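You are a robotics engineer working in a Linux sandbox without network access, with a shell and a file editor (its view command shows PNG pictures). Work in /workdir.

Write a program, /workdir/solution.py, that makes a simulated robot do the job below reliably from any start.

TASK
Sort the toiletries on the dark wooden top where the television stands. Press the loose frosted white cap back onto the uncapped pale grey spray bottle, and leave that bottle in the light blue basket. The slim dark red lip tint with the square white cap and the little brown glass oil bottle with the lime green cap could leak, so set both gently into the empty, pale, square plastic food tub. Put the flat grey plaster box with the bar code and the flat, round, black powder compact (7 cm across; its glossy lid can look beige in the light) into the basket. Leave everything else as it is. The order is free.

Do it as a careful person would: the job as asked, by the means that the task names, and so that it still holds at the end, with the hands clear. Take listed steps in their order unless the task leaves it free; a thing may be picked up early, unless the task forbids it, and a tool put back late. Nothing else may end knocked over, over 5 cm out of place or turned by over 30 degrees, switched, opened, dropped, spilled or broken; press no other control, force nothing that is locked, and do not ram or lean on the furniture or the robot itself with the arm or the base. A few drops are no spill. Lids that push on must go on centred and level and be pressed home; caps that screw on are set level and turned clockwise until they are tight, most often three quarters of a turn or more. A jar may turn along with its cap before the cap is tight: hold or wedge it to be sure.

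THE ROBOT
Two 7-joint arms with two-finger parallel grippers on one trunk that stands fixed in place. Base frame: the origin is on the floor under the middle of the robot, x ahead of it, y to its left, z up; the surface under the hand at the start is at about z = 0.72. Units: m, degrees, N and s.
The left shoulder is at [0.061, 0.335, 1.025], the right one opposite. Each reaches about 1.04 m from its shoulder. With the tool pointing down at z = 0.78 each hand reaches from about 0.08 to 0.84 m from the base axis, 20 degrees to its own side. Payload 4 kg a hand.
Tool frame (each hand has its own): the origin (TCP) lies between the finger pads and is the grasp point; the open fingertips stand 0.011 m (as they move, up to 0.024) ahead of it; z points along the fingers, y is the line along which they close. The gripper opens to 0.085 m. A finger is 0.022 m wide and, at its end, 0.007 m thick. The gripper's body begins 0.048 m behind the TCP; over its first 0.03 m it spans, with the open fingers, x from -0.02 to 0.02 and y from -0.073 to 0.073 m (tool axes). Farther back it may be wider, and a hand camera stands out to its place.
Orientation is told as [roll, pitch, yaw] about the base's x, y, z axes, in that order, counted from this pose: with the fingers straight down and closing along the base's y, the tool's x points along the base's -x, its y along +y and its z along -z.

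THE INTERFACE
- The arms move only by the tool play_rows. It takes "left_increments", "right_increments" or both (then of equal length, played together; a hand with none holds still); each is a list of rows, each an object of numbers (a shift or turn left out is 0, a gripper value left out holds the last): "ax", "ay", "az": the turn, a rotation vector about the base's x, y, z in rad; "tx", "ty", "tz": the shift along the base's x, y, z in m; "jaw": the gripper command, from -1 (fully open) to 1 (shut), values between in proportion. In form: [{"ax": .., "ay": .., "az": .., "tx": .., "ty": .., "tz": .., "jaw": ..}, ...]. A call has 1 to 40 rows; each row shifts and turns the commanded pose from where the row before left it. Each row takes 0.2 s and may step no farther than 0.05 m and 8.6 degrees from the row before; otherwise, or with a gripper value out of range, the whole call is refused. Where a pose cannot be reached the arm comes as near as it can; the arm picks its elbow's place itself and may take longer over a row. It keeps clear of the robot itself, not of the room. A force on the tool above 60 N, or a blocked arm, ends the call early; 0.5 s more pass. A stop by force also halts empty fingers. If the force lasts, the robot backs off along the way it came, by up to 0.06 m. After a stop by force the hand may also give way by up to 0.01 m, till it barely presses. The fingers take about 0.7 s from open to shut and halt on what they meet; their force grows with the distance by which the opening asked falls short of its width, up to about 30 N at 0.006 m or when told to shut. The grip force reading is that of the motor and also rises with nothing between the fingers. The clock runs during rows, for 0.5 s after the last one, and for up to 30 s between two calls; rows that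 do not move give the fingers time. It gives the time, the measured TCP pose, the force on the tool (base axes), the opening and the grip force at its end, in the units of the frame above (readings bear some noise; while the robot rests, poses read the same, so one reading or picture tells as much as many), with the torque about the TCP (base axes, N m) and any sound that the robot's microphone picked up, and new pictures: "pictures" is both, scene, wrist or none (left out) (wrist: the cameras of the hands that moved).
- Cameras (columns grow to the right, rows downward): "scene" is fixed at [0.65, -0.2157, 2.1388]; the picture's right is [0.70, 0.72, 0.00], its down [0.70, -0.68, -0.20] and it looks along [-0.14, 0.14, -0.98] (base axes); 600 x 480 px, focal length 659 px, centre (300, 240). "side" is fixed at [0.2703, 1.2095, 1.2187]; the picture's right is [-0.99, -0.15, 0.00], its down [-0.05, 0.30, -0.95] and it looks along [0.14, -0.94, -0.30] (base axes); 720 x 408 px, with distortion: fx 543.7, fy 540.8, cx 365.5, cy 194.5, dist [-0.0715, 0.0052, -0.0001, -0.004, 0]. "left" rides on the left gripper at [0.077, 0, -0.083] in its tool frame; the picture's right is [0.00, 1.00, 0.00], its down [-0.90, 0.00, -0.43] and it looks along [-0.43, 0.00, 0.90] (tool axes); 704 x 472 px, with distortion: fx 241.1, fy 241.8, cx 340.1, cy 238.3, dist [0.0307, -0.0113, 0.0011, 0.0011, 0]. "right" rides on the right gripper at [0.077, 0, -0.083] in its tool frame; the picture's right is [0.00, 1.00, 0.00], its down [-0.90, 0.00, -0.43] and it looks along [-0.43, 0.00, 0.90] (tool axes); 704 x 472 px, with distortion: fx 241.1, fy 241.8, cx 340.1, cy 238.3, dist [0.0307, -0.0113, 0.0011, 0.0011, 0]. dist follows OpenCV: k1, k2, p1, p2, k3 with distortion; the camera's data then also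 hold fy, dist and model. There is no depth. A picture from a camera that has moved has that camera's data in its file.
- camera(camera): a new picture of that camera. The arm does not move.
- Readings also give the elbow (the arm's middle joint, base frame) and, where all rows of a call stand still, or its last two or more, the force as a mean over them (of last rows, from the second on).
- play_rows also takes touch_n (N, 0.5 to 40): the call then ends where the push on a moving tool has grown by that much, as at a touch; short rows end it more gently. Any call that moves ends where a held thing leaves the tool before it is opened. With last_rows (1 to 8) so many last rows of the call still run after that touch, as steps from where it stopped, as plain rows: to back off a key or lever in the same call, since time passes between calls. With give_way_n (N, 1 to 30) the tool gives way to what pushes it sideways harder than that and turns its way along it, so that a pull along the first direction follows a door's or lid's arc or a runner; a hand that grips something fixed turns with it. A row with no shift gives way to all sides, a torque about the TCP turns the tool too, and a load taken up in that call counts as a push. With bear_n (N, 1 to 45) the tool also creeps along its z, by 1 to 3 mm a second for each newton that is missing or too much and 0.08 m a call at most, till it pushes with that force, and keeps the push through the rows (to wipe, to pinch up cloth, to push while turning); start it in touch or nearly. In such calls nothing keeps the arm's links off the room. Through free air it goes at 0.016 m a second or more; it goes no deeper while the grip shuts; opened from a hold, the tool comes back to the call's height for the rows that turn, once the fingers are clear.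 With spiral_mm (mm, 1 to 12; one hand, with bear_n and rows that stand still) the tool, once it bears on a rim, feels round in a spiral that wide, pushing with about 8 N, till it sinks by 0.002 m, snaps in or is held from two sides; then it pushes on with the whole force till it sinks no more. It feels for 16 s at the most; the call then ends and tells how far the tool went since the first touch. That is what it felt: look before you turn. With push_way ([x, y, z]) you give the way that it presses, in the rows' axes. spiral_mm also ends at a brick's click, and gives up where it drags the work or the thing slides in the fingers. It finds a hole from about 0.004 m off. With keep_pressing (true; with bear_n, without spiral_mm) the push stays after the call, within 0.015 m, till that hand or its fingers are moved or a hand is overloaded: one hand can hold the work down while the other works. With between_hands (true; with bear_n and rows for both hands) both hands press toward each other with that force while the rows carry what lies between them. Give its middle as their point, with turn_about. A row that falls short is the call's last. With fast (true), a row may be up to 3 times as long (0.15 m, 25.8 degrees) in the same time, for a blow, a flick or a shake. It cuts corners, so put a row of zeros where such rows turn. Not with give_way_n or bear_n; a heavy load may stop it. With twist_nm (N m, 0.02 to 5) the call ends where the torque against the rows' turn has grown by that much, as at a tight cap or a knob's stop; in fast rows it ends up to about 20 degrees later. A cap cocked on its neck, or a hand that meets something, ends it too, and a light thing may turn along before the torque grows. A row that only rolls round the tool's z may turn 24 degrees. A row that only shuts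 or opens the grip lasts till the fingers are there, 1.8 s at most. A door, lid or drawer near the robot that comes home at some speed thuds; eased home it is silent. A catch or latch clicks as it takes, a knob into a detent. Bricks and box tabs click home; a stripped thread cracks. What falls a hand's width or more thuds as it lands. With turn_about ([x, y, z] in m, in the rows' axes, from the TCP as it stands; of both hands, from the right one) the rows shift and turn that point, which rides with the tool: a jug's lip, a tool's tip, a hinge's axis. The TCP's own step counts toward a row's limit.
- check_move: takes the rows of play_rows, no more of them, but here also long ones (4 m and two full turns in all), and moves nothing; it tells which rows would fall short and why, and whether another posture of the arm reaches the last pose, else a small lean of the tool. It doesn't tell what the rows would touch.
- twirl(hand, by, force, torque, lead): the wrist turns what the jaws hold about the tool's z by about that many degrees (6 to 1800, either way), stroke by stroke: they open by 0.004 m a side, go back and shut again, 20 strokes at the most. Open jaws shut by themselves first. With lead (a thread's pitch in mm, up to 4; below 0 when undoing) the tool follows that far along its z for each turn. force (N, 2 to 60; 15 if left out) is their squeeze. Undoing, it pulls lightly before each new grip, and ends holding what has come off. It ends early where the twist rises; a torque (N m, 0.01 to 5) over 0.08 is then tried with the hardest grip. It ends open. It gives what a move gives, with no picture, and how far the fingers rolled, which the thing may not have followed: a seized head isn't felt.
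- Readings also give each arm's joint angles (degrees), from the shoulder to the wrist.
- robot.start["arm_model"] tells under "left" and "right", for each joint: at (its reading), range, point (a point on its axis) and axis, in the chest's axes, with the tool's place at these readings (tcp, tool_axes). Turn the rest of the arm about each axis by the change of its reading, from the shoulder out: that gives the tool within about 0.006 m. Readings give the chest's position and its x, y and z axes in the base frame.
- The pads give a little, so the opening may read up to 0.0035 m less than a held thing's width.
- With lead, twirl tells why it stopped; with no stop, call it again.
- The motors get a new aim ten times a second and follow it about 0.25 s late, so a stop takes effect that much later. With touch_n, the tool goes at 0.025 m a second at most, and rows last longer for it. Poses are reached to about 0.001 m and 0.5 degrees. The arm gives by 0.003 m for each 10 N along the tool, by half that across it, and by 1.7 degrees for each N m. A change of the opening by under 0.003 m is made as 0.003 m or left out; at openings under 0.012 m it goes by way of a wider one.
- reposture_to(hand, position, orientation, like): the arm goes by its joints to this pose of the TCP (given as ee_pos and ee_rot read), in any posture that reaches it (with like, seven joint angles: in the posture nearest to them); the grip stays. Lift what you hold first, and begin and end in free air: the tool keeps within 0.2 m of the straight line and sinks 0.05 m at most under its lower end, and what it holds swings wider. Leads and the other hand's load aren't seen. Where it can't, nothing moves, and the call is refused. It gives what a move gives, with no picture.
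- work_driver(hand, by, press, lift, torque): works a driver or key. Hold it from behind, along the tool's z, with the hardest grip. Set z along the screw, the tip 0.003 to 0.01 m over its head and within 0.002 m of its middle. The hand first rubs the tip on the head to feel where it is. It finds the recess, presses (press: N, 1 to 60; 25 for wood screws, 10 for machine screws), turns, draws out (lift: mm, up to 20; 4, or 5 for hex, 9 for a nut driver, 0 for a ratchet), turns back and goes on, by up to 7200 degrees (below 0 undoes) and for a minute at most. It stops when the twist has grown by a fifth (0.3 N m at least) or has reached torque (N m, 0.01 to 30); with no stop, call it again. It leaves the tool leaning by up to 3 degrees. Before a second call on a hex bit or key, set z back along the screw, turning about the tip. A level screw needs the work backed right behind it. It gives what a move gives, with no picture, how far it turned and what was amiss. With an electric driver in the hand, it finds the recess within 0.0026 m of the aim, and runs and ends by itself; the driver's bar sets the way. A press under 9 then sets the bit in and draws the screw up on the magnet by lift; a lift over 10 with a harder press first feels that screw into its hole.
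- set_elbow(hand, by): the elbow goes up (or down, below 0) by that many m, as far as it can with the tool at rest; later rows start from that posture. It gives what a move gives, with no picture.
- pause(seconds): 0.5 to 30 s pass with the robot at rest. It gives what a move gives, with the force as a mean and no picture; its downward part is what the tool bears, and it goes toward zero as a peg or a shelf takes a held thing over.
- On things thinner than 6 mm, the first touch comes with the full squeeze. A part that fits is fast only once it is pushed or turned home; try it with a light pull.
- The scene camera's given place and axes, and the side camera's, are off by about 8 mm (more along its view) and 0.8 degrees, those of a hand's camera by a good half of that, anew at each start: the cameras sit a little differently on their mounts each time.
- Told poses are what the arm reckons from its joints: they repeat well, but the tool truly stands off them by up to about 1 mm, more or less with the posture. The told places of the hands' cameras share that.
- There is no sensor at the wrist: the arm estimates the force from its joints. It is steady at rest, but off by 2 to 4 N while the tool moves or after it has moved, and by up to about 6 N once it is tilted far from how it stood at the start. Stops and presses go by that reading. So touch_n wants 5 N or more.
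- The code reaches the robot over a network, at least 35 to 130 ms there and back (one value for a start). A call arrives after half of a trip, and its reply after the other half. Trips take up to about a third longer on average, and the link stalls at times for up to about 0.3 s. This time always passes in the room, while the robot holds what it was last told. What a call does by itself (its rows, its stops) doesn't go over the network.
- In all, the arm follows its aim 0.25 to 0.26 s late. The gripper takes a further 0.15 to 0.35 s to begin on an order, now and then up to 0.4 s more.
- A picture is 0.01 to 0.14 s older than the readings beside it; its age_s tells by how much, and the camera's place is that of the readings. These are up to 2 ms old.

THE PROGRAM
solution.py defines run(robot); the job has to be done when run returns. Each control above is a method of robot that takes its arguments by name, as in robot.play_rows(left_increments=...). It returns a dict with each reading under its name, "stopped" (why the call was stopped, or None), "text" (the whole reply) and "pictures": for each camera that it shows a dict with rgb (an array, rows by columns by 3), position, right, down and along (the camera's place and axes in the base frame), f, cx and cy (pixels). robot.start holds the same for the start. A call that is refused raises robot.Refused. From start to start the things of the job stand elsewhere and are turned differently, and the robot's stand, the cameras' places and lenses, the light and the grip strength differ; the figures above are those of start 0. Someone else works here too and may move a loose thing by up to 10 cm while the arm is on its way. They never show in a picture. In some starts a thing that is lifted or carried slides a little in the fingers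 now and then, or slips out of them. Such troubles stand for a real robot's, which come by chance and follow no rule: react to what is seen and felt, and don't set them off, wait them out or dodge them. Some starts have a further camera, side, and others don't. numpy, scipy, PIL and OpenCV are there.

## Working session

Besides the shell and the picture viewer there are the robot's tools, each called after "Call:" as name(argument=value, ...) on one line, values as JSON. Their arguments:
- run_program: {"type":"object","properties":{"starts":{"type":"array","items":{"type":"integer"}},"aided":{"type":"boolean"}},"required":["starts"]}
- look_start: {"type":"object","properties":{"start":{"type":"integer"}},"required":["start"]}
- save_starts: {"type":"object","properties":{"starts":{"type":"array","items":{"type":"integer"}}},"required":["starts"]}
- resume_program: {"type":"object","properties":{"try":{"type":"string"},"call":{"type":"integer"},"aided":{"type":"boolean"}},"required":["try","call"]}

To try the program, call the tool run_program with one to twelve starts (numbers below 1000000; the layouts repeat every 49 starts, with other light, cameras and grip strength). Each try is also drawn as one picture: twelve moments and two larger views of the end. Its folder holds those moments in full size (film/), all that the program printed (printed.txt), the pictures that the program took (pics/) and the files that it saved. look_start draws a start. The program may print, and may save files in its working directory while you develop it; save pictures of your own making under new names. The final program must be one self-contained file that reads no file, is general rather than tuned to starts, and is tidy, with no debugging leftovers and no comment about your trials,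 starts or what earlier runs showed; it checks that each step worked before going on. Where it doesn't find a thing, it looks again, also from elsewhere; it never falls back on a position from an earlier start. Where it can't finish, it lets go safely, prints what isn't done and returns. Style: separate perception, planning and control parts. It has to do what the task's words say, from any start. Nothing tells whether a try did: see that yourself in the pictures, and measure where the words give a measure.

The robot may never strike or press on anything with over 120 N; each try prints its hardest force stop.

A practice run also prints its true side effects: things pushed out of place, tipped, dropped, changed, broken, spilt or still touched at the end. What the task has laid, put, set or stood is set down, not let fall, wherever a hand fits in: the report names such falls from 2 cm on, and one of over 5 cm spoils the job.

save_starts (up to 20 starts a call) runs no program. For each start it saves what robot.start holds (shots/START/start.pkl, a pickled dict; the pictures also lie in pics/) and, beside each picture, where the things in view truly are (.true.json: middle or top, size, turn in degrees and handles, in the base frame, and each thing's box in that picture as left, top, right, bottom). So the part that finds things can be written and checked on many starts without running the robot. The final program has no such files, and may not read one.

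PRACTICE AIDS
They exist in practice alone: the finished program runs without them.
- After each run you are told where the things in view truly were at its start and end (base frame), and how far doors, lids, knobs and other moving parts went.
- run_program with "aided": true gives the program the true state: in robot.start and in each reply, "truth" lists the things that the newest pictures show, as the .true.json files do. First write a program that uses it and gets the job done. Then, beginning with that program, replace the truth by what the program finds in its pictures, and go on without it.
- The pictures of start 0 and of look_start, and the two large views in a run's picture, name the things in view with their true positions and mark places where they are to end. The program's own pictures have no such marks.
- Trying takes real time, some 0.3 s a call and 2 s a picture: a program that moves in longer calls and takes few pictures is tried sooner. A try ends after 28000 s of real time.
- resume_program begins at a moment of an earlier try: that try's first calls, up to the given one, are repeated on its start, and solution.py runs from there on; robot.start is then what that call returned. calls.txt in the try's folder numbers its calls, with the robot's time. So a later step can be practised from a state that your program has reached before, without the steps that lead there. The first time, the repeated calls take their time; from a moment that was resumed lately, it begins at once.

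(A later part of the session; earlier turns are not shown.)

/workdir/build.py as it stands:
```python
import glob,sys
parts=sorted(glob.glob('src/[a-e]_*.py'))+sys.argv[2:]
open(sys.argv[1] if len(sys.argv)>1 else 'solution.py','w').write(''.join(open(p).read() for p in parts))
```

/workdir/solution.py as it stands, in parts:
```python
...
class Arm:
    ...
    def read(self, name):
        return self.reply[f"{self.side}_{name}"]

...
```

Call:
run_program(starts=[2470,2478,2482,2486,2461,2472,2485,2496], aided=true)

```text
start 2470: the program ran to its end; ended at 334 s after 361 calls; force stops 0; side effects: none; picture: runs/045_start2470/film.png
truly, at the start (base frame, m): face mist bottle middle [0.623, -0.056, 0.779], turned -15.0 degrees; food box middle [0.914, 0.25, 0.745], turned 17.0 degrees; hair oil bottle middle [0.905, 0.113, 0.755], turned -135.0 degrees; powder compact middle [0.805, 0.147, 0.725], turned -81.0 degrees; plastic basket middle [0.667, 0.016, 0.774], turned -148.0 degrees; plaster box middle [0.432, -0.165, 0.729], turned -85.0 degrees; face mist bottle button middle [0.623, -0.056, 0.848], slid to -0.0 (shut 0.0, open 0.005); television middle [0.715, -0.241, 0.925], turned -135.0 degrees; pill box lid middle [0.477, -0.16, 0.732], turned to -0.0 degrees (shut 0.0, open 105.0); pill box middle [0.478, -0.16, 0.724], turned -157.0 degrees; body scrub tube middle [0.607, -0.012, 0.782], turned 144.0 degrees; face mist bottle cap middle [0.587, -0.148, 0.738], turned -135.0 degrees; paper slip middle [0.523, -0.122, 0.72], its own corners [[0.533, -0.072, 0.72], [0.476, -0.138, 0.72], [0.513, -0.171, 0.72], [0.571, -0.105, 0.72]], 100% lying open; battery pack middle [0.471, -0.248, 0.728], turned -131.0 degrees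; day cream tube middle [0.603, 0.029, 0.78], turned 116.0 degrees; eraser middle [0.533, -0.228, 0.724], turned -130.0 degrees
truly, at the end (base frame, m): face mist bottle middle [0.624, -0.056, 0.779], turned -15.0 degrees; lip tint middle [0.905, 0.235, 0.757], turned -91.0 degrees; food box middle [0.914, 0.25, 0.745], turned 17.0 degrees; hair oil bottle middle [0.922, 0.268, 0.758], turned -70.0 degrees; powder compact middle [0.708, -0.006, 0.799], turned -73.0 degrees; plastic basket middle [0.667, 0.016, 0.774], turned -148.0 degrees; plaster box middle [0.729, -0.004, 0.819], turned -144.0 degrees; battery pack middle [0.471, -0.248, 0.728], turned -131.0 degrees; coat button middle [0.445, -0.333, 0.722], turned -135.0 degrees; day cream tube middle [0.603, 0.029, 0.78], turned 116.0 degrees; finger ring middle [0.471, -0.319, 0.723], turned -135.0 degrees; earbud case lid middle [0.455, -0.389, 0.738], turned to -0.0 degrees (shut 0.0, open 105.0); pill box lid middle [0.477, -0.16, 0.732], turned to -0.0 degrees (shut 0.0, open 105.0); pill box middle [0.478, -0.16, 0.724], turned -157.0 degrees; balm jar lid middle [0.502, -0.358, 0.744], turned -135.0 degrees; hair pin middle [0.496, -0.291, 0.723], turned -139.0 degrees
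truly, parts that move: face mist bottle button slides from 0 (shut) to 5 (open) mm: -0 at the start, -0 to -0 on the way, -0 at the end; pill box lid turns from 0 (shut) to 105 (open) degrees: -0 at the start, -0 to -0 on the way, -0 at the end; earbud case lid turns from 0 (shut) to 105 (open) degrees: -0 at the start, -0 to -0 on the way, -0 at the end; powder compact lid turns from 0 (shut) to 110 (open) degrees: -0 at the start, -0 to -0 on the way, -0 at the end; television power button slides from 0 (shut) to 2 (open) mm: -0 at the start, -0 to -0 on the way, -0 at the end; floss box lid turns from 0 (shut) to 105 (open) degrees: -0 at the start, -0 to -0 on the way, -0 at the end
The bottle is capped and all four things are in their containers.
t=334 hooks T []

start 2478: the program ran to its end; ended at 301 s after 315 calls; force stops 0; side effects: none; picture: runs/045_start2478/film.png
truly, at the start (base frame, m): face mist bottle middle [0.588, -0.091, 0.779], turned -15.0 degrees; lip tint middle [0.675, 0.062, 0.757], turned -110.0 degrees; food box middle [0.935, 0.279, 0.745], turned -53.0 degrees; hair oil bottle middle [0.87, 0.078, 0.755], turned -135.0 degrees; powder compact middle [0.764, 0.127, 0.725], turned -135.0 degrees; plastic basket middle [0.632, -0.019, 0.774], turned -148.0 degrees; plaster box middle [0.397, -0.201, 0.729], turned -85.0 degrees; television middle [0.68, -0.277, 0.925], turned -135.0 degrees; face mist bottle button middle [0.588, -0.091, 0.848], slid to -0.0 (shut 0.0, open 0.005); face mist bottle cap middle [0.552, -0.184, 0.738], turned -135.0 degrees; floss box lid middle [0.531, -0.271, 0.733], turned to -0.0 degrees (shut 0.0, open 105.0); pill box lid middle [0.442, -0.196, 0.732], turned to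 -0.0 degrees (shut 0.0, open 105.0); eraser middle [0.498, -0.264, 0.724], turned -130.0 degrees; floss box middle [0.531, -0.271, 0.725], turned -148.0 degrees; pill box middle [0.442, -0.196, 0.724], turned -157.0 degrees; battery pack middle [0.436, -0.283, 0.728], turned -131.0 degrees
truly, at the end (base frame, m): face mist bottle middle [0.588, -0.091, 0.779], turned -15.0 degrees; lip tint middle [0.939, 0.298, 0.757], turned 0.0 degrees; food box middle [0.935, 0.28, 0.745], turned -53.0 degrees; hair oil bottle middle [0.934, 0.263, 0.758], turned -70.0 degrees; powder compact middle [0.677, -0.039, 0.8], turned -123.0 degrees; plastic basket middle [0.632, -0.019, 0.774], turned -148.0 degrees; plaster box middle [0.689, -0.043, 0.82], turned 35.0 degrees; face mist bottle button middle [0.588, -0.091, 0.848], slid to -0.0 (shut 0.0, open 0.005); face mist bottle cap middle [0.588, -0.091, 0.843], turned 30.0 degrees; pill box lid middle [0.442, -0.196, 0.732], turned to -0.0 degrees (shut 0.0, open 105.0); pill box middle [0.442, -0.196, 0.724], turned -157.0 degrees; paper slip middle [0.488, -0.157, 0.72], its own corners [[0.498, -0.107, 0.72], [0.44, -0.174, 0.72], [0.478, -0.206, 0.72], [0.536, -0.14, 0.72]], 100% lying open; body scrub tube middle [0.571, -0.048, 0.782], turned 144.0 degrees; television middle [0.68, -0.277, 0.925], turned -135.0 degrees; battery pack middle [0.436, -0.283, 0.728], turned -131.0 degrees; eraser middle [0.498, -0.264, 0.724], turned -130.0 degrees
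truly, parts that move: face mist bottle button slides from 0 (shut) to 5 (open) mm: -0 at the start, -0 to -0 on the way, -0 at the end; floss box lid turns from 0 (shut) to 105 (open) degrees: -0 at the start, -0 to -0 on the way, -0 at the end; pill box lid turns from 0 (shut) to 105 (open) degrees: -0 at the start, -0 to -0 on the way, -0 at the end; powder compact lid turns from 0 (shut) to 110 (open) degrees: -0 at the start, -0 to -0 on the way, -0 at the end; television power button slides from 0 (shut) to 2 (open) mm: -0 at the start, -0 to -0 on the way, -0 at the end; earbud case lid turns from 0 (shut) to 105 (open) degrees: -0 at the start, -0 to -0 on the way, -0 at the end
The bottle is capped and all four things are in their containers.
t=301 hooks T []

start 2482: the program ran to its end; ended at 361 s after 359 calls; force stops 0; side effects: none; picture: runs/045_start2482/film.png
truly, at the start (base frame, m): face mist bottle middle [0.517, -0.091, 0.779], turned -15.0 degrees; lip tint middle [0.604, 0.062, 0.757], turned -110.0 degrees; food box middle [0.972, 0.245, 0.745], turned 63.0 degrees; hair oil bottle middle [0.799, 0.078, 0.755], turned -135.0 degrees; powder compact middle [0.778, 0.187, 0.725], turned -172.0 degrees; plastic basket middle [0.561, -0.019, 0.774], turned -148.0 degrees; plaster box middle [0.326, -0.201, 0.729], turned -85.0 degrees; face mist bottle button middle [0.517, -0.091, 0.848], slid to -0.0 (shut 0.0, open 0.005); television middle [0.609, -0.277, 0.925], turned -135.0 degrees; body scrub tube middle [0.5, -0.048, 0.782], turned 144.0 degrees; face mist bottle cap middle [0.481, -0.184, 0.738], turned -135.0 degrees; day cream tube middle [0.497, -0.006, 0.78], turned 116.0 degrees; pill box lid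 middle [0.371, -0.196, 0.732], turned to -0.0 degrees (shut 0.0, open 105.0); baby shoe middle [0.574, -0.036, 0.774]; face wash tube middle [0.525, 0.012, 0.782], turned 95.0 degrees; paper slip middle [0.417, -0.157, 0.72], its own corners [[0.427, -0.107, 0.72], [0.369, -0.174, 0.72], [0.407, -0.206, 0.72], [0.465, -0.14, 0.72]], 100% lying open
truly, at the end (base frame, m): face mist bottle middle [0.517, -0.092, 0.779], turned -15.0 degrees; lip tint middle [0.978, 0.227, 0.757], turned 150.0 degrees; food box middle [0.972, 0.245, 0.745], turned 63.0 degrees; hair oil bottle middle [0.965, 0.263, 0.758], turned -89.0 degrees; powder compact middle [0.615, -0.033, 0.8], turned 148.0 degrees; plastic basket middle [0.561, -0.019, 0.774], turned -148.0 degrees; plaster box middle [0.617, -0.044, 0.82], turned 34.0 degrees; face mist bottle button middle [0.517, -0.092, 0.848], slid to -0.0 (shut 0.0, open 0.005); face mist bottle cap middle [0.517, -0.092, 0.843], turned -130.0 degrees; body scrub tube middle [0.5, -0.048, 0.782], turned 144.0 degrees; day cream tube middle [0.497, -0.006, 0.78], turned 116.0 degrees; pill box lid middle [0.371, -0.196, 0.732], turned to -0.0 degrees (shut 0.0, open 105.0); pill box middle [0.372, -0.196, 0.724], turned -157.0 degrees; paper slip middle [0.417, -0.157, 0.72], its own corners [[0.427, -0.107, 0.72], [0.369, -0.174, 0.72], [0.407, -0.206, 0.72], [0.465, -0.14, 0.72]], 100% lying open; television middle [0.609, -0.277, 0.925], turned -135.0 degrees; face wash tube middle [0.525, 0.012, 0.782], turned 95.0 degrees
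truly, parts that move: face mist bottle button slides from 0 (shut) to 5 (open) mm: -0 at the start, -0 to -0 on the way, -0 at the end; pill box lid turns from 0 (shut) to 105 (open) degrees: -0 at the start, -0 to -0 on the way, -0 at the end; powder compact lid turns from 0 (shut) to 110 (open) degrees: -0 at the start, -0 to -0 on the way, -0 at the end; television power button slides from 0 (shut) to 2 (open) mm: -0 at the start, -0 to -0 on the way, -0 at the end; floss box lid turns from 0 (shut) to 105 (open) degrees: -0 at the start, -0 to -0 on the way, -0 at the end; earbud case lid turns from 0 (shut) to 105 (open) degrees: -0 at the start, -0 to -0 on the way, -0 at the end
The bottle is capped and all four things are in their containers.
t=361 hooks T []

start 2486: the program ran to its end; ended at 317 s after 293 calls; force stops 0; side effects: none; picture: runs/045_start2486/film.png
truly, at the start (base frame, m): face mist bottle middle [0.588, -0.021, 0.779], turned -15.0 degrees; lip tint middle [0.675, 0.133, 0.757], turned -110.0 degrees; food box middle [0.96, 0.221, 0.745], turned 126.0 degrees; hair oil bottle middle [0.87, 0.149, 0.755], turned -135.0 degrees; powder compact middle [0.773, 0.206, 0.725], turned -84.0 degrees; plastic basket middle [0.632, 0.052, 0.774], turned -148.0 degrees; plaster box middle [0.397, -0.13, 0.729], turned -85.0 degrees; lip tint cap middle [0.675, 0.133, 0.803], turned -110.0 degrees; face wash tube middle [0.596, 0.083, 0.782], turned 95.0 degrees; day cream tube middle [0.568, 0.065, 0.78], turned 116.0 degrees; face mist bottle button middle [0.588, -0.021, 0.848], slid to -0.0 (shut 0.0, open 0.005); body scrub tube middle [0.571, 0.023, 0.782], turned 144.0 degrees; television middle [0.68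, -0.206, 0.925], turned -135.0 degrees; baby shoe middle [0.645, 0.035, 0.774]; baby shoe middle [0.692, 0.069, 0.774]; pill box lid middle [0.442, -0.125, 0.732], turned to -0.0 degrees (shut 0.0, open 105.0)
truly, at the end (base frame, m): face mist bottle middle [0.589, -0.021, 0.779], turned -15.0 degrees; lip tint middle [0.964, 0.239, 0.757], turned 160.0 degrees; food box middle [0.96, 0.221, 0.745], turned 126.0 degrees; hair oil bottle middle [0.957, 0.202, 0.758], turned -70.0 degrees; powder compact middle [0.673, 0.03, 0.8], turned -146.0 degrees; plastic basket middle [0.632, 0.052, 0.774], turned -148.0 degrees; plaster box middle [0.688, 0.029, 0.82], turned 38.0 degrees; pill box lid middle [0.442, -0.125, 0.732], turned to -0.0 degrees (shut 0.0, open 105.0); face mist bottle button middle [0.589, -0.021, 0.848], slid to -0.0 (shut 0.0, open 0.005); face mist bottle cap middle [0.589, -0.021, 0.843], turned 140.0 degrees; pill box middle [0.442, -0.125, 0.724], turned -157.0 degrees; battery pack middle [0.436, -0.212, 0.728], turned -131.0 degrees; paper slip middle [0.488, -0.086, 0.72], its own corners [[0.498, -0.037, 0.72], [0.44, -0.103, 0.72], [0.478, -0.136, 0.72], [0.536, -0.069, 0.72]], 100% lying open; eraser middle [0.498, -0.193, 0.724], turned -130.0 degrees; body scrub tube middle [0.571, 0.023, 0.782], turned 144.0 degrees; hair pin middle [0.46, -0.255, 0.723], turned -139.0 degrees
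truly, parts that move: face mist bottle button slides from 0 (shut) to 5 (open) mm: -0 at the start, -0 to -0 on the way, -0 at the end; pill box lid turns from 0 (shut) to 105 (open) degrees: -0 at the start, -0 to -0 on the way, -0 at the end; powder compact lid turns from 0 (shut) to 110 (open) degrees: -0 at the start, -0 to -0 on the way, -0 at the end; television power button slides from 0 (shut) to 2 (open) mm: -0 at the start, -0 to -0 on the way, -0 at the end; earbud case lid turns from 0 (shut) to 105 (open) degrees: -0 at the start, -0 to -0 on the way, -0 at the end; floss box lid turns from 0 (shut) to 105 (open) degrees: -0 at the start, -0 to -0 on the way, -0 at the end
The bottle is capped and all four things are in their containers.
t=316 hooks T []

start 2461: the program ran to its end; ended at 279 s after 274 calls; force stops 0; side effects: none; picture: runs/045_start2461/film.png
truly, at the start (base frame, m): face mist bottle middle [0.481, 0.401, 0.779], turned 30.0 degrees; lip tint middle [0.433, 0.571, 0.757], turned -65.0 degrees; food box middle [0.57, 0.879, 0.745], turned -58.0 degrees; hair oil bottle middle [0.56, 0.72, 0.755], turned -90.0 degrees; powder compact middle [0.448, 0.711, 0.725], turned 154.0 degrees; plastic basket middle [0.461, 0.483, 0.774], turned -103.0 degrees; plaster box middle [0.423, 0.188, 0.729], turned -40.0 degrees; face mist bottle button middle [0.481, 0.401, 0.848], slid to -0.0 (shut 0.0, open 0.005); television middle [0.677, 0.335, 0.925], turned -90.0 degrees; body scrub tube middle [0.438, 0.42, 0.782], turned -171.0 degrees; day cream tube middle [0.406, 0.447, 0.78], turned 161.0 degrees; battery pack middle [0.508, 0.158, 0.728], turned -86.0 degrees; lip tint cap middle [0.433, 0.571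, 0.803], turned -65.0 degrees; face wash tube middle [0.413, 0.48, 0.782], turned 140.0 degrees; coat button middle [0.55, 0.079, 0.722], turned -90.0 degrees; pill box lid middle [0.451, 0.224, 0.732], turned to -0.0 degrees (shut 0.0, open 105.0)
truly, at the end (base frame, m): face mist bottle middle [0.481, 0.401, 0.779], turned 30.0 degrees; lip tint middle [0.589, 0.874, 0.757], turned -110.0 degrees; food box middle [0.57, 0.879, 0.745], turned -58.0 degrees; hair oil bottle middle [0.552, 0.883, 0.758], turned -61.0 degrees; powder compact middle [0.506, 0.499, 0.8], turned 20.0 degrees; plastic basket middle [0.461, 0.483, 0.774], turned -103.0 degrees; plaster box middle [0.516, 0.491, 0.82], turned 77.0 degrees; face mist bottle button middle [0.481, 0.401, 0.848], slid to -0.0 (shut 0.0, open 0.005); face mist bottle cap middle [0.481, 0.401, 0.843], turned -90.0 degrees; face wash tube middle [0.413, 0.48, 0.782], turned 140.0 degrees; powder compact lid middle [0.51, 0.498, 0.809], turned to -0.0 degrees (shut 0.0, open 110.0); day cream tube middle [0.406, 0.447, 0.78], turned 161.0 degrees; body scrub tube middle [0.438, 0.42, 0.782], turned -171.0 degrees; baby shoe middle [0.481, 0.48, 0.774]; baby shoe middle [0.491, 0.538, 0.774]; face wash tube cap middle [0.413, 0.48, 0.732], turned 140.0 degrees
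truly, parts that move: face mist bottle button slides from 0 (shut) to 5 (open) mm: -0 at the start, -0 to -0 on the way, -0 at the end; pill box lid turns from 0 (shut) to 105 (open) degrees: -0 at the start, -0 to -0 on the way, -0 at the end; earbud case lid turns from 0 (shut) to 105 (open) degrees: -0 at the start, -0 to -0 on the way, -0 at the end; floss box lid turns from 0 (shut) to 105 (open) degrees: -0 at the start, -0 to -0 on the way, -0 at the end; powder compact lid turns from 0 (shut) to 110 (open) degrees: -0 at the start, -0 to -0 on the way, -0 at the end; television power button slides from 0 (shut) to 2 (open) mm: -0 at the start, -0 to -0 on the way, -0 at the end
The bottle is capped and all four things are in their containers.
t=279 hooks T []

start 2472: the program ran to its end; ended at 284 s after 292 calls; force stops 0; side effects: none; picture: runs/045_start2472/film.png
truly, at the start (base frame, m): face mist bottle middle [0.482, -0.056, 0.779], turned -15.0 degrees; lip tint middle [0.569, 0.098, 0.757], turned -110.0 degrees; food box middle [0.758, 0.286, 0.745], turned -172.0 degrees; hair oil bottle middle [0.764, 0.113, 0.755], turned -135.0 degrees; powder compact middle [0.892, 0.204, 0.725], turned 125.0 degrees; plastic basket middle [0.526, 0.016, 0.774], turned -148.0 degrees; plaster box middle [0.291, -0.165, 0.729], turned -85.0 degrees; television middle [0.574, -0.241, 0.925], turned -135.0 degrees; face mist bottle button middle [0.482, -0.056, 0.848], slid to -0.0 (shut 0.0, open 0.005); lip tint cap middle [0.569, 0.098, 0.803], turned -110.0 degrees; face wash tube middle [0.489, 0.048, 0.782], turned 95.0 degrees; day cream tube middle [0.462, 0.029, 0.78], turned 116.0 degrees; body scrub tube middle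 [0.465, -0.012, 0.782], turned 144.0 degrees; baby shoe middle [0.586, 0.033, 0.774]; face mist bottle cap middle [0.446, -0.148, 0.738], turned -135.0 degrees; baby shoe middle [0.539, -0.001, 0.774]
truly, at the end (base frame, m): face mist bottle middle [0.482, -0.056, 0.779], turned -15.0 degrees; lip tint middle [0.769, 0.301, 0.757], turned -160.0 degrees; food box middle [0.758, 0.286, 0.745], turned -172.0 degrees; hair oil bottle middle [0.747, 0.269, 0.758], turned -22.0 degrees; powder compact middle [0.58, 0.002, 0.8], turned 152.0 degrees; plastic basket middle [0.526, 0.016, 0.774], turned -148.0 degrees; plaster box middle [0.59, -0.002, 0.821], turned 37.0 degrees; face mist bottle button middle [0.482, -0.056, 0.848], slid to -0.0 (shut 0.0, open 0.005); face mist bottle cap middle [0.482, -0.056, 0.843], turned 11.0 degrees; body scrub tube middle [0.465, -0.012, 0.782], turned 144.0 degrees; day cream tube middle [0.462, 0.029, 0.78], turned 116.0 degrees; pill box lid middle [0.336, -0.16, 0.732], turned to -0.0 degrees (shut 0.0, open 105.0); pill box middle [0.336, -0.161, 0.724], turned -157.0 degrees; paper slip middle [0.382, -0.122, 0.72], its own corners [[0.392, -0.072, 0.72], [0.334, -0.138, 0.72], [0.372, -0.171, 0.72], [0.43, -0.105, 0.72]], 100% lying open; face wash tube middle [0.49, 0.048, 0.782], turned 95.0 degrees; television middle [0.574, -0.241, 0.925], turned -135.0 degrees
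truly, parts that move: face mist bottle button slides from 0 (shut) to 5 (open) mm: -0 at the start, -0 to -0 on the way, -0 at the end; pill box lid turns from 0 (shut) to 105 (open) degrees: -0 at the start, -0 to -0 on the way, -0 at the end; television power button slides from 0 (shut) to 2 (open) mm: -0 at the start, -0 to -0 on the way, -0 at the end; powder compact lid turns from 0 (shut) to 110 (open) degrees: -0 at the start, -0 to -0 on the way, -0 at the end; floss box lid turns from 0 (shut) to 105 (open) degrees: -0 at the start, -0 to -0 on the way, -0 at the end
The bottle is capped and all four things are in their containers.
t=284 hooks T []

start 2485: the program ran to its end; ended at 332 s after 314 calls; force stops 0; side effects: none; picture: runs/045_start2485/film.png
truly, at the start (base frame, m): face mist bottle middle [0.68, -0.199, 0.779], turned 30.0 degrees; food box middle [0.639, 0.426, 0.745], turned -127.0 degrees; hair oil bottle middle [0.76, 0.12, 0.755], turned -90.0 degrees; powder compact middle [0.777, 0.239, 0.725], turned -12.0 degrees; plastic basket middle [0.66, -0.117, 0.774], turned -103.0 degrees; plaster box middle [0.622, -0.412, 0.729], turned -40.0 degrees; face mist bottle button middle [0.68, -0.199, 0.848], slid to -0.0 (shut 0.0, open 0.005); day cream tube middle [0.606, -0.153, 0.78], turned 161.0 degrees; face wash tube middle [0.612, -0.12, 0.782], turned 140.0 degrees; lip tint cap middle [0.633, -0.029, 0.803], turned -65.0 degrees; body scrub tube middle [0.638, -0.18, 0.782], turned -171.0 degrees; baby shoe middle [0.682, -0.12, 0.774]; baby shoe middle [0.691, -0.062, 0.774]; face mask box middle [0.681, -0.129, 0.74], turned -103.0 degrees; soap box middle [0.684, -0.063, 0.74], turned -13.0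 degrees
truly, at the end (base frame, m): face mist bottle middle [0.681, -0.199, 0.779], turned 30.0 degrees; food box middle [0.639, 0.426, 0.745], turned -127.0 degrees; hair oil bottle middle [0.62, 0.425, 0.758], turned -149.0 degrees; powder compact middle [0.707, -0.094, 0.8], turned 35.0 degrees; plastic basket middle [0.66, -0.117, 0.774], turned -103.0 degrees; plaster box middle [0.718, -0.09, 0.82], turned -100.0 degrees; day cream tube middle [0.606, -0.153, 0.78], turned 161.0 degrees; face wash tube middle [0.612, -0.12, 0.782], turned 140.0 degrees; face mist bottle button middle [0.681, -0.199, 0.848], slid to -0.0 (shut 0.0, open 0.005); face mist bottle cap middle [0.681, -0.199, 0.843], turned -39.0 degrees; body scrub tube middle [0.638, -0.18, 0.782], turned -171.0 degrees; lid middle [0.62, 0.425, 0.79], turned -149.0 degrees; body scrub tube cap middle [0.638, -0.18, 0.732], turned -171.0 degrees; baby shoe middle [0.68, -0.12, 0.774]; powder compact lid middle [0.711, -0.095, 0.809], turned to -0.0 degrees (shut 0.0, open 110.0); lip tint cap middle [0.659, 0.43, 0.803], turned 10.0 degrees
truly, parts that move: face mist bottle button slides from 0 (shut) to 5 (open) mm: -0 at the start, -0 to -0 on the way, -0 at the end; pill box lid turns from 0 (shut) to 105 (open) degrees: -0 at the start, -0 to -0 on the way, -0 at the end; television power button slides from 0 (shut) to 2 (open) mm: -0 at the start, -0 to -0 on the way, -0 at the end; powder compact lid turns from 0 (shut) to 110 (open) degrees: -0 at the start, -0 to -0 on the way, -0 at the end; floss box lid turns from 0 (shut) to 105 (open) degrees: -0 at the start, -0 to -0 on the way, -0 at the end; earbud case lid turns from 0 (shut) to 105 (open) degrees: -0 at the start, -0 to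 -0 on the way, -0 at the end
The bottle is capped and all four things are in their containers.
t=332 hooks T []

start 2496: the program ran to its end; ended at 277 s after 275 calls; force stops 0; side effects: none; picture: runs/045_start2496/film.png
truly, at the start (base frame, m): face mist bottle middle [0.58, -0.199, 0.779], turned 30.0 degrees; lip tint middle [0.533, -0.029, 0.757], turned -65.0 degrees; food box middle [0.622, 0.41, 0.745], turned 125.0 degrees; hair oil bottle middle [0.66, 0.12, 0.755], turned -90.0 degrees; powder compact middle [0.573, 0.151, 0.725], turned 143.0 degrees; plastic basket middle [0.56, -0.117, 0.774], turned -103.0 degrees; plaster box middle [0.522, -0.412, 0.729], turned -40.0 degrees; face mist bottle button middle [0.58, -0.199, 0.848], slid to -0.0 (shut 0.0, open 0.005); day cream tube middle [0.506, -0.153, 0.78], turned 161.0 degrees; face wash tube middle [0.512, -0.12, 0.782], turned 140.0 degrees; body scrub tube middle [0.538, -0.18, 0.782], turned -171.0 degrees; lip tint cap middle [0.533, -0.029, 0.803], turned -65.0 degrees; baby shoe middle [0.582, -0.12, 0.774]; baby shoe middle [0.591, -0.062, 0.774]; television middle [0.776, -0.265, 0.925], turned -90.0 degrees; lid middle [0.66, 0.12, 0.787], turned -90.0 degrees
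truly, at the end (base frame, m): face mist bottle middle [0.581, -0.199, 0.779], turned 30.0 degrees; lip tint middle [0.605, 0.413, 0.757], turned -10.0 degrees; food box middle [0.622, 0.41, 0.745], turned 125.0 degrees; hair oil bottle middle [0.641, 0.406, 0.758], turned -60.0 degrees; powder compact middle [0.603, -0.096, 0.802], turned 100.0 degrees; plastic basket middle [0.56, -0.117, 0.774], turned -103.0 degrees; plaster box middle [0.61, -0.104, 0.823], turned -117.0 degrees; face mist bottle button middle [0.581, -0.199, 0.848], slid to -0.0 (shut 0.0, open 0.005); face mist bottle cap middle [0.581, -0.199, 0.843], turned -80.0 degrees; day cream tube middle [0.506, -0.153, 0.78], turned 161.0 degrees; face wash tube middle [0.512, -0.12, 0.782], turned 140.0 degrees; body scrub tube middle [0.538, -0.18, 0.782], turned -171.0 degrees; lip tint cap middle [0.605, 0.413, 0.803], turned -10.0 degrees; day cream tube cap middle [0.506, -0.153, 0.732], turned 161.0 degrees; powder compact lid middle [0.607, -0.096, 0.811], turned to -0.0 degrees (shut 0.0, open 110.0); face wash tube cap middle [0.512, -0.12, 0.732], turned 140.0 degrees
truly, parts that move: face mist bottle button slides from 0 (shut) to 5 (open) mm: -0 at the start, -0 to -0 on the way, -0 at the end; pill box lid turns from 0 (shut) to 105 (open) degrees: -0 at the start, -0 to -0 on the way, -0 at the end; powder compact lid turns from 0 (shut) to 110 (open) degrees: -0 at the start, -0 to -0 on the way, -0 at the end; television power button slides from 0 (shut) to 2 (open) mm: -0 at the start, -0 to -0 on the way, -0 at the end; floss box lid turns from 0 (shut) to 105 (open) degrees: -0 at the start, -0 to -0 on the way, -0 at the end; earbud case lid turns from 0 (shut) to 105 (open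) degrees: -0 at the start, -0 to -0 on the way, -0 at the end
The bottle is capped and all four things are in their containers.
t=277 hooks T []
```

View /workdir/runs/045_start2470/film.png

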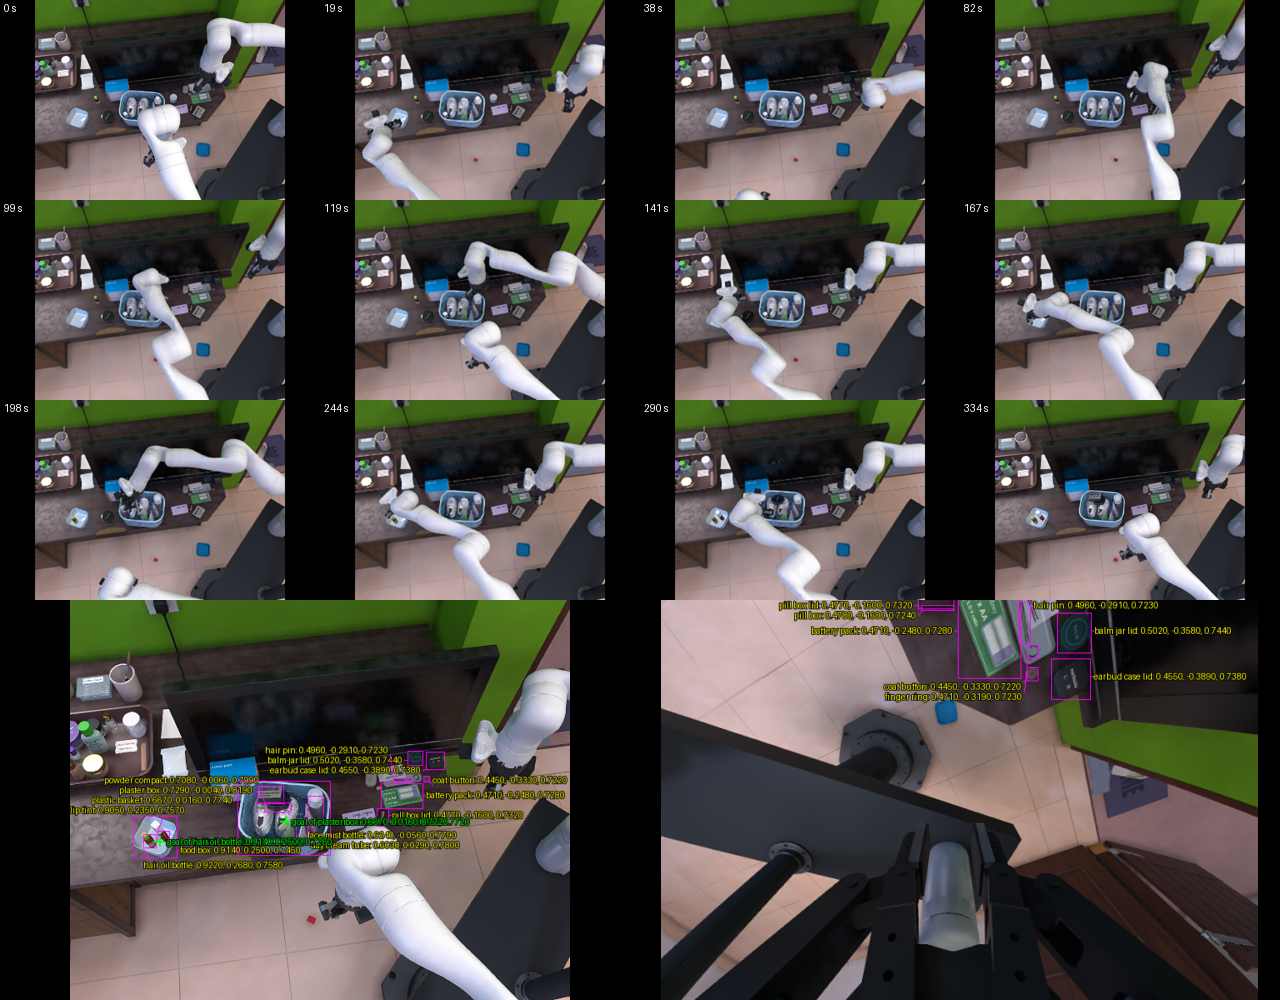

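```bash
cd /workdir && python build.py && python - <<'EOF'
import ast,re,collections
src=open('solution.py').read(); t=ast.parse(src)
names=collections.Counter(re.findall(r'[A-Za-z_]\w*',src))
defs=[n.name for n in ast.walk(t) if isinstance(n,(ast.FunctionDef,ast.ClassDef))]+[x.id for n in t.body if isinstance(n,ast.Assign) for tt in n.targets for x in ast.walk(tt) if isinstance(x,ast.Name)]+[a.asname or a.name for n in t.body if isinstance(n,(ast.Import,ast.ImportFrom)) for a in n.names]
print('unused:',[d for d in defs if names[d]<2])
for f in ast.walk(t):
    if isinstance(f,ast.FunctionDef):
        st={x.id for x in ast.walk(f) if isinstance(x,ast.Name) and isinstance(x.ctx,ast.Store)}|{a.arg for a in f.args.args}
        ld={x.id for x in ast.walk(f) if isinstance(x,ast.Name) and isinstance(x.ctx,ast.Load)}
        if st-ld-{'_','self'}: print(f.name,st-ld-{'_','self'})
print(len(src.splitlines()),'lines')
EOF
grep -n -iE "truth|open\(|debug|trial|start [0-9]|pickle|print\(" solution.py; grep -h "HOLD\|in hand" runs/045_start*/log.txt | awk '{print $NF}' | sort | uniq -c | sort -k1nr | head -20; grep -h "confirm.*False" runs/045_start*/log.txt | head -20
```

```text
unused: ['__getitem__', '__matmul__']
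2179 lines
202:    def footprint(self):
2177:        print(f"Not done: {thing.name} {'onto' if thing is CAP else 'into'} the {GOALS[thing].name} ({trouble})")
2179:        print("The bottle is capped and all four things are in their containers.")
      4 -0.2]
      4 -0.4]
      4 0.0]
      3 -0.1]
      3 -2.9]
      2 -0.3]
      2 -0.9]
      2 -1.4]
      2 -1.5]
      2 0.1]
      1 -0.0]
      1 -0.5]
      1 -0.6]
      1 -0.8]
      1 -1.1]
      1 -1.7]
      1 -1.9]
      1 -2.3]
      1 0.2]
      1 0.3]
234.9 confirm#43 powder compact False 0.28 1.00 err [-9.9, 0.5, 8.0] tilt 25
273.0 confirm#50 plaster box False 0.30 1.00 err [-6.7, 1.2, 3.1] tilt 24
152.8 confirm#27 tub False 0.00 1.00 err [0.1, 1.3, 0.0] tilt 0
290.0 confirm#54 powder compact False 0.44 0.72 err [-4.9, 7.5, 11.0] tilt 25
327.8 confirm#61 plaster box False 0.45 1.00 err [-2.8, 3.0, 1.0] tilt 25
242.7 confirm#41 powder compact False 0.22 1.00 err [-8.0, 11.8, 12.4] tilt 23
224.4 confirm#42 oil bottle False 0.46 1.00 err [-3.9, -2.6, 13.4] tilt 0
255.4 confirm#49 powder compact False 0.41 0.51 err [-3.3, 8.6, 11.6] tilt 25
295.8 confirm#56 plaster box False 0.36 1.00 err [-6.6, 7.9, 3.6] tilt 24
250.0 confirm#42 tub False 0.00 0.00 err [-0.1, 0.2, -0.0] tilt 0
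315.0 confirm#55 powder compact False 0.46 1.00 err [-2.2, 5.9, 8.4] tilt 23
243.9 confirm#41 powder compact False 0.04 1.00 err [34.8, -83.7, -0.5] tilt 0
250.1 confirm#44 powder compact False 0.05 0.94 err [34.9, -87.7, -0.5] tilt 0
290.7 confirm#51 powder compact False 0.41 0.72 err [-8.0, 1.9, 11.7] tilt 24
265.7 confirm#43 powder compact False 0.40 0.69 err [-2.6, 5.9, 8.6] tilt 25
311.2 confirm#50 plaster box False 0.35 1.00 err [-7.2, 5.1, 0.4] tilt 24
237.1 confirm#43 powder compact False 0.47 1.00 err [-2.3, 0.5, 6.9] tilt 25
272.5 confirm#50 plaster box False 0.40 0.99 err [-8.8, 4.6, -1.2] tilt 24
```

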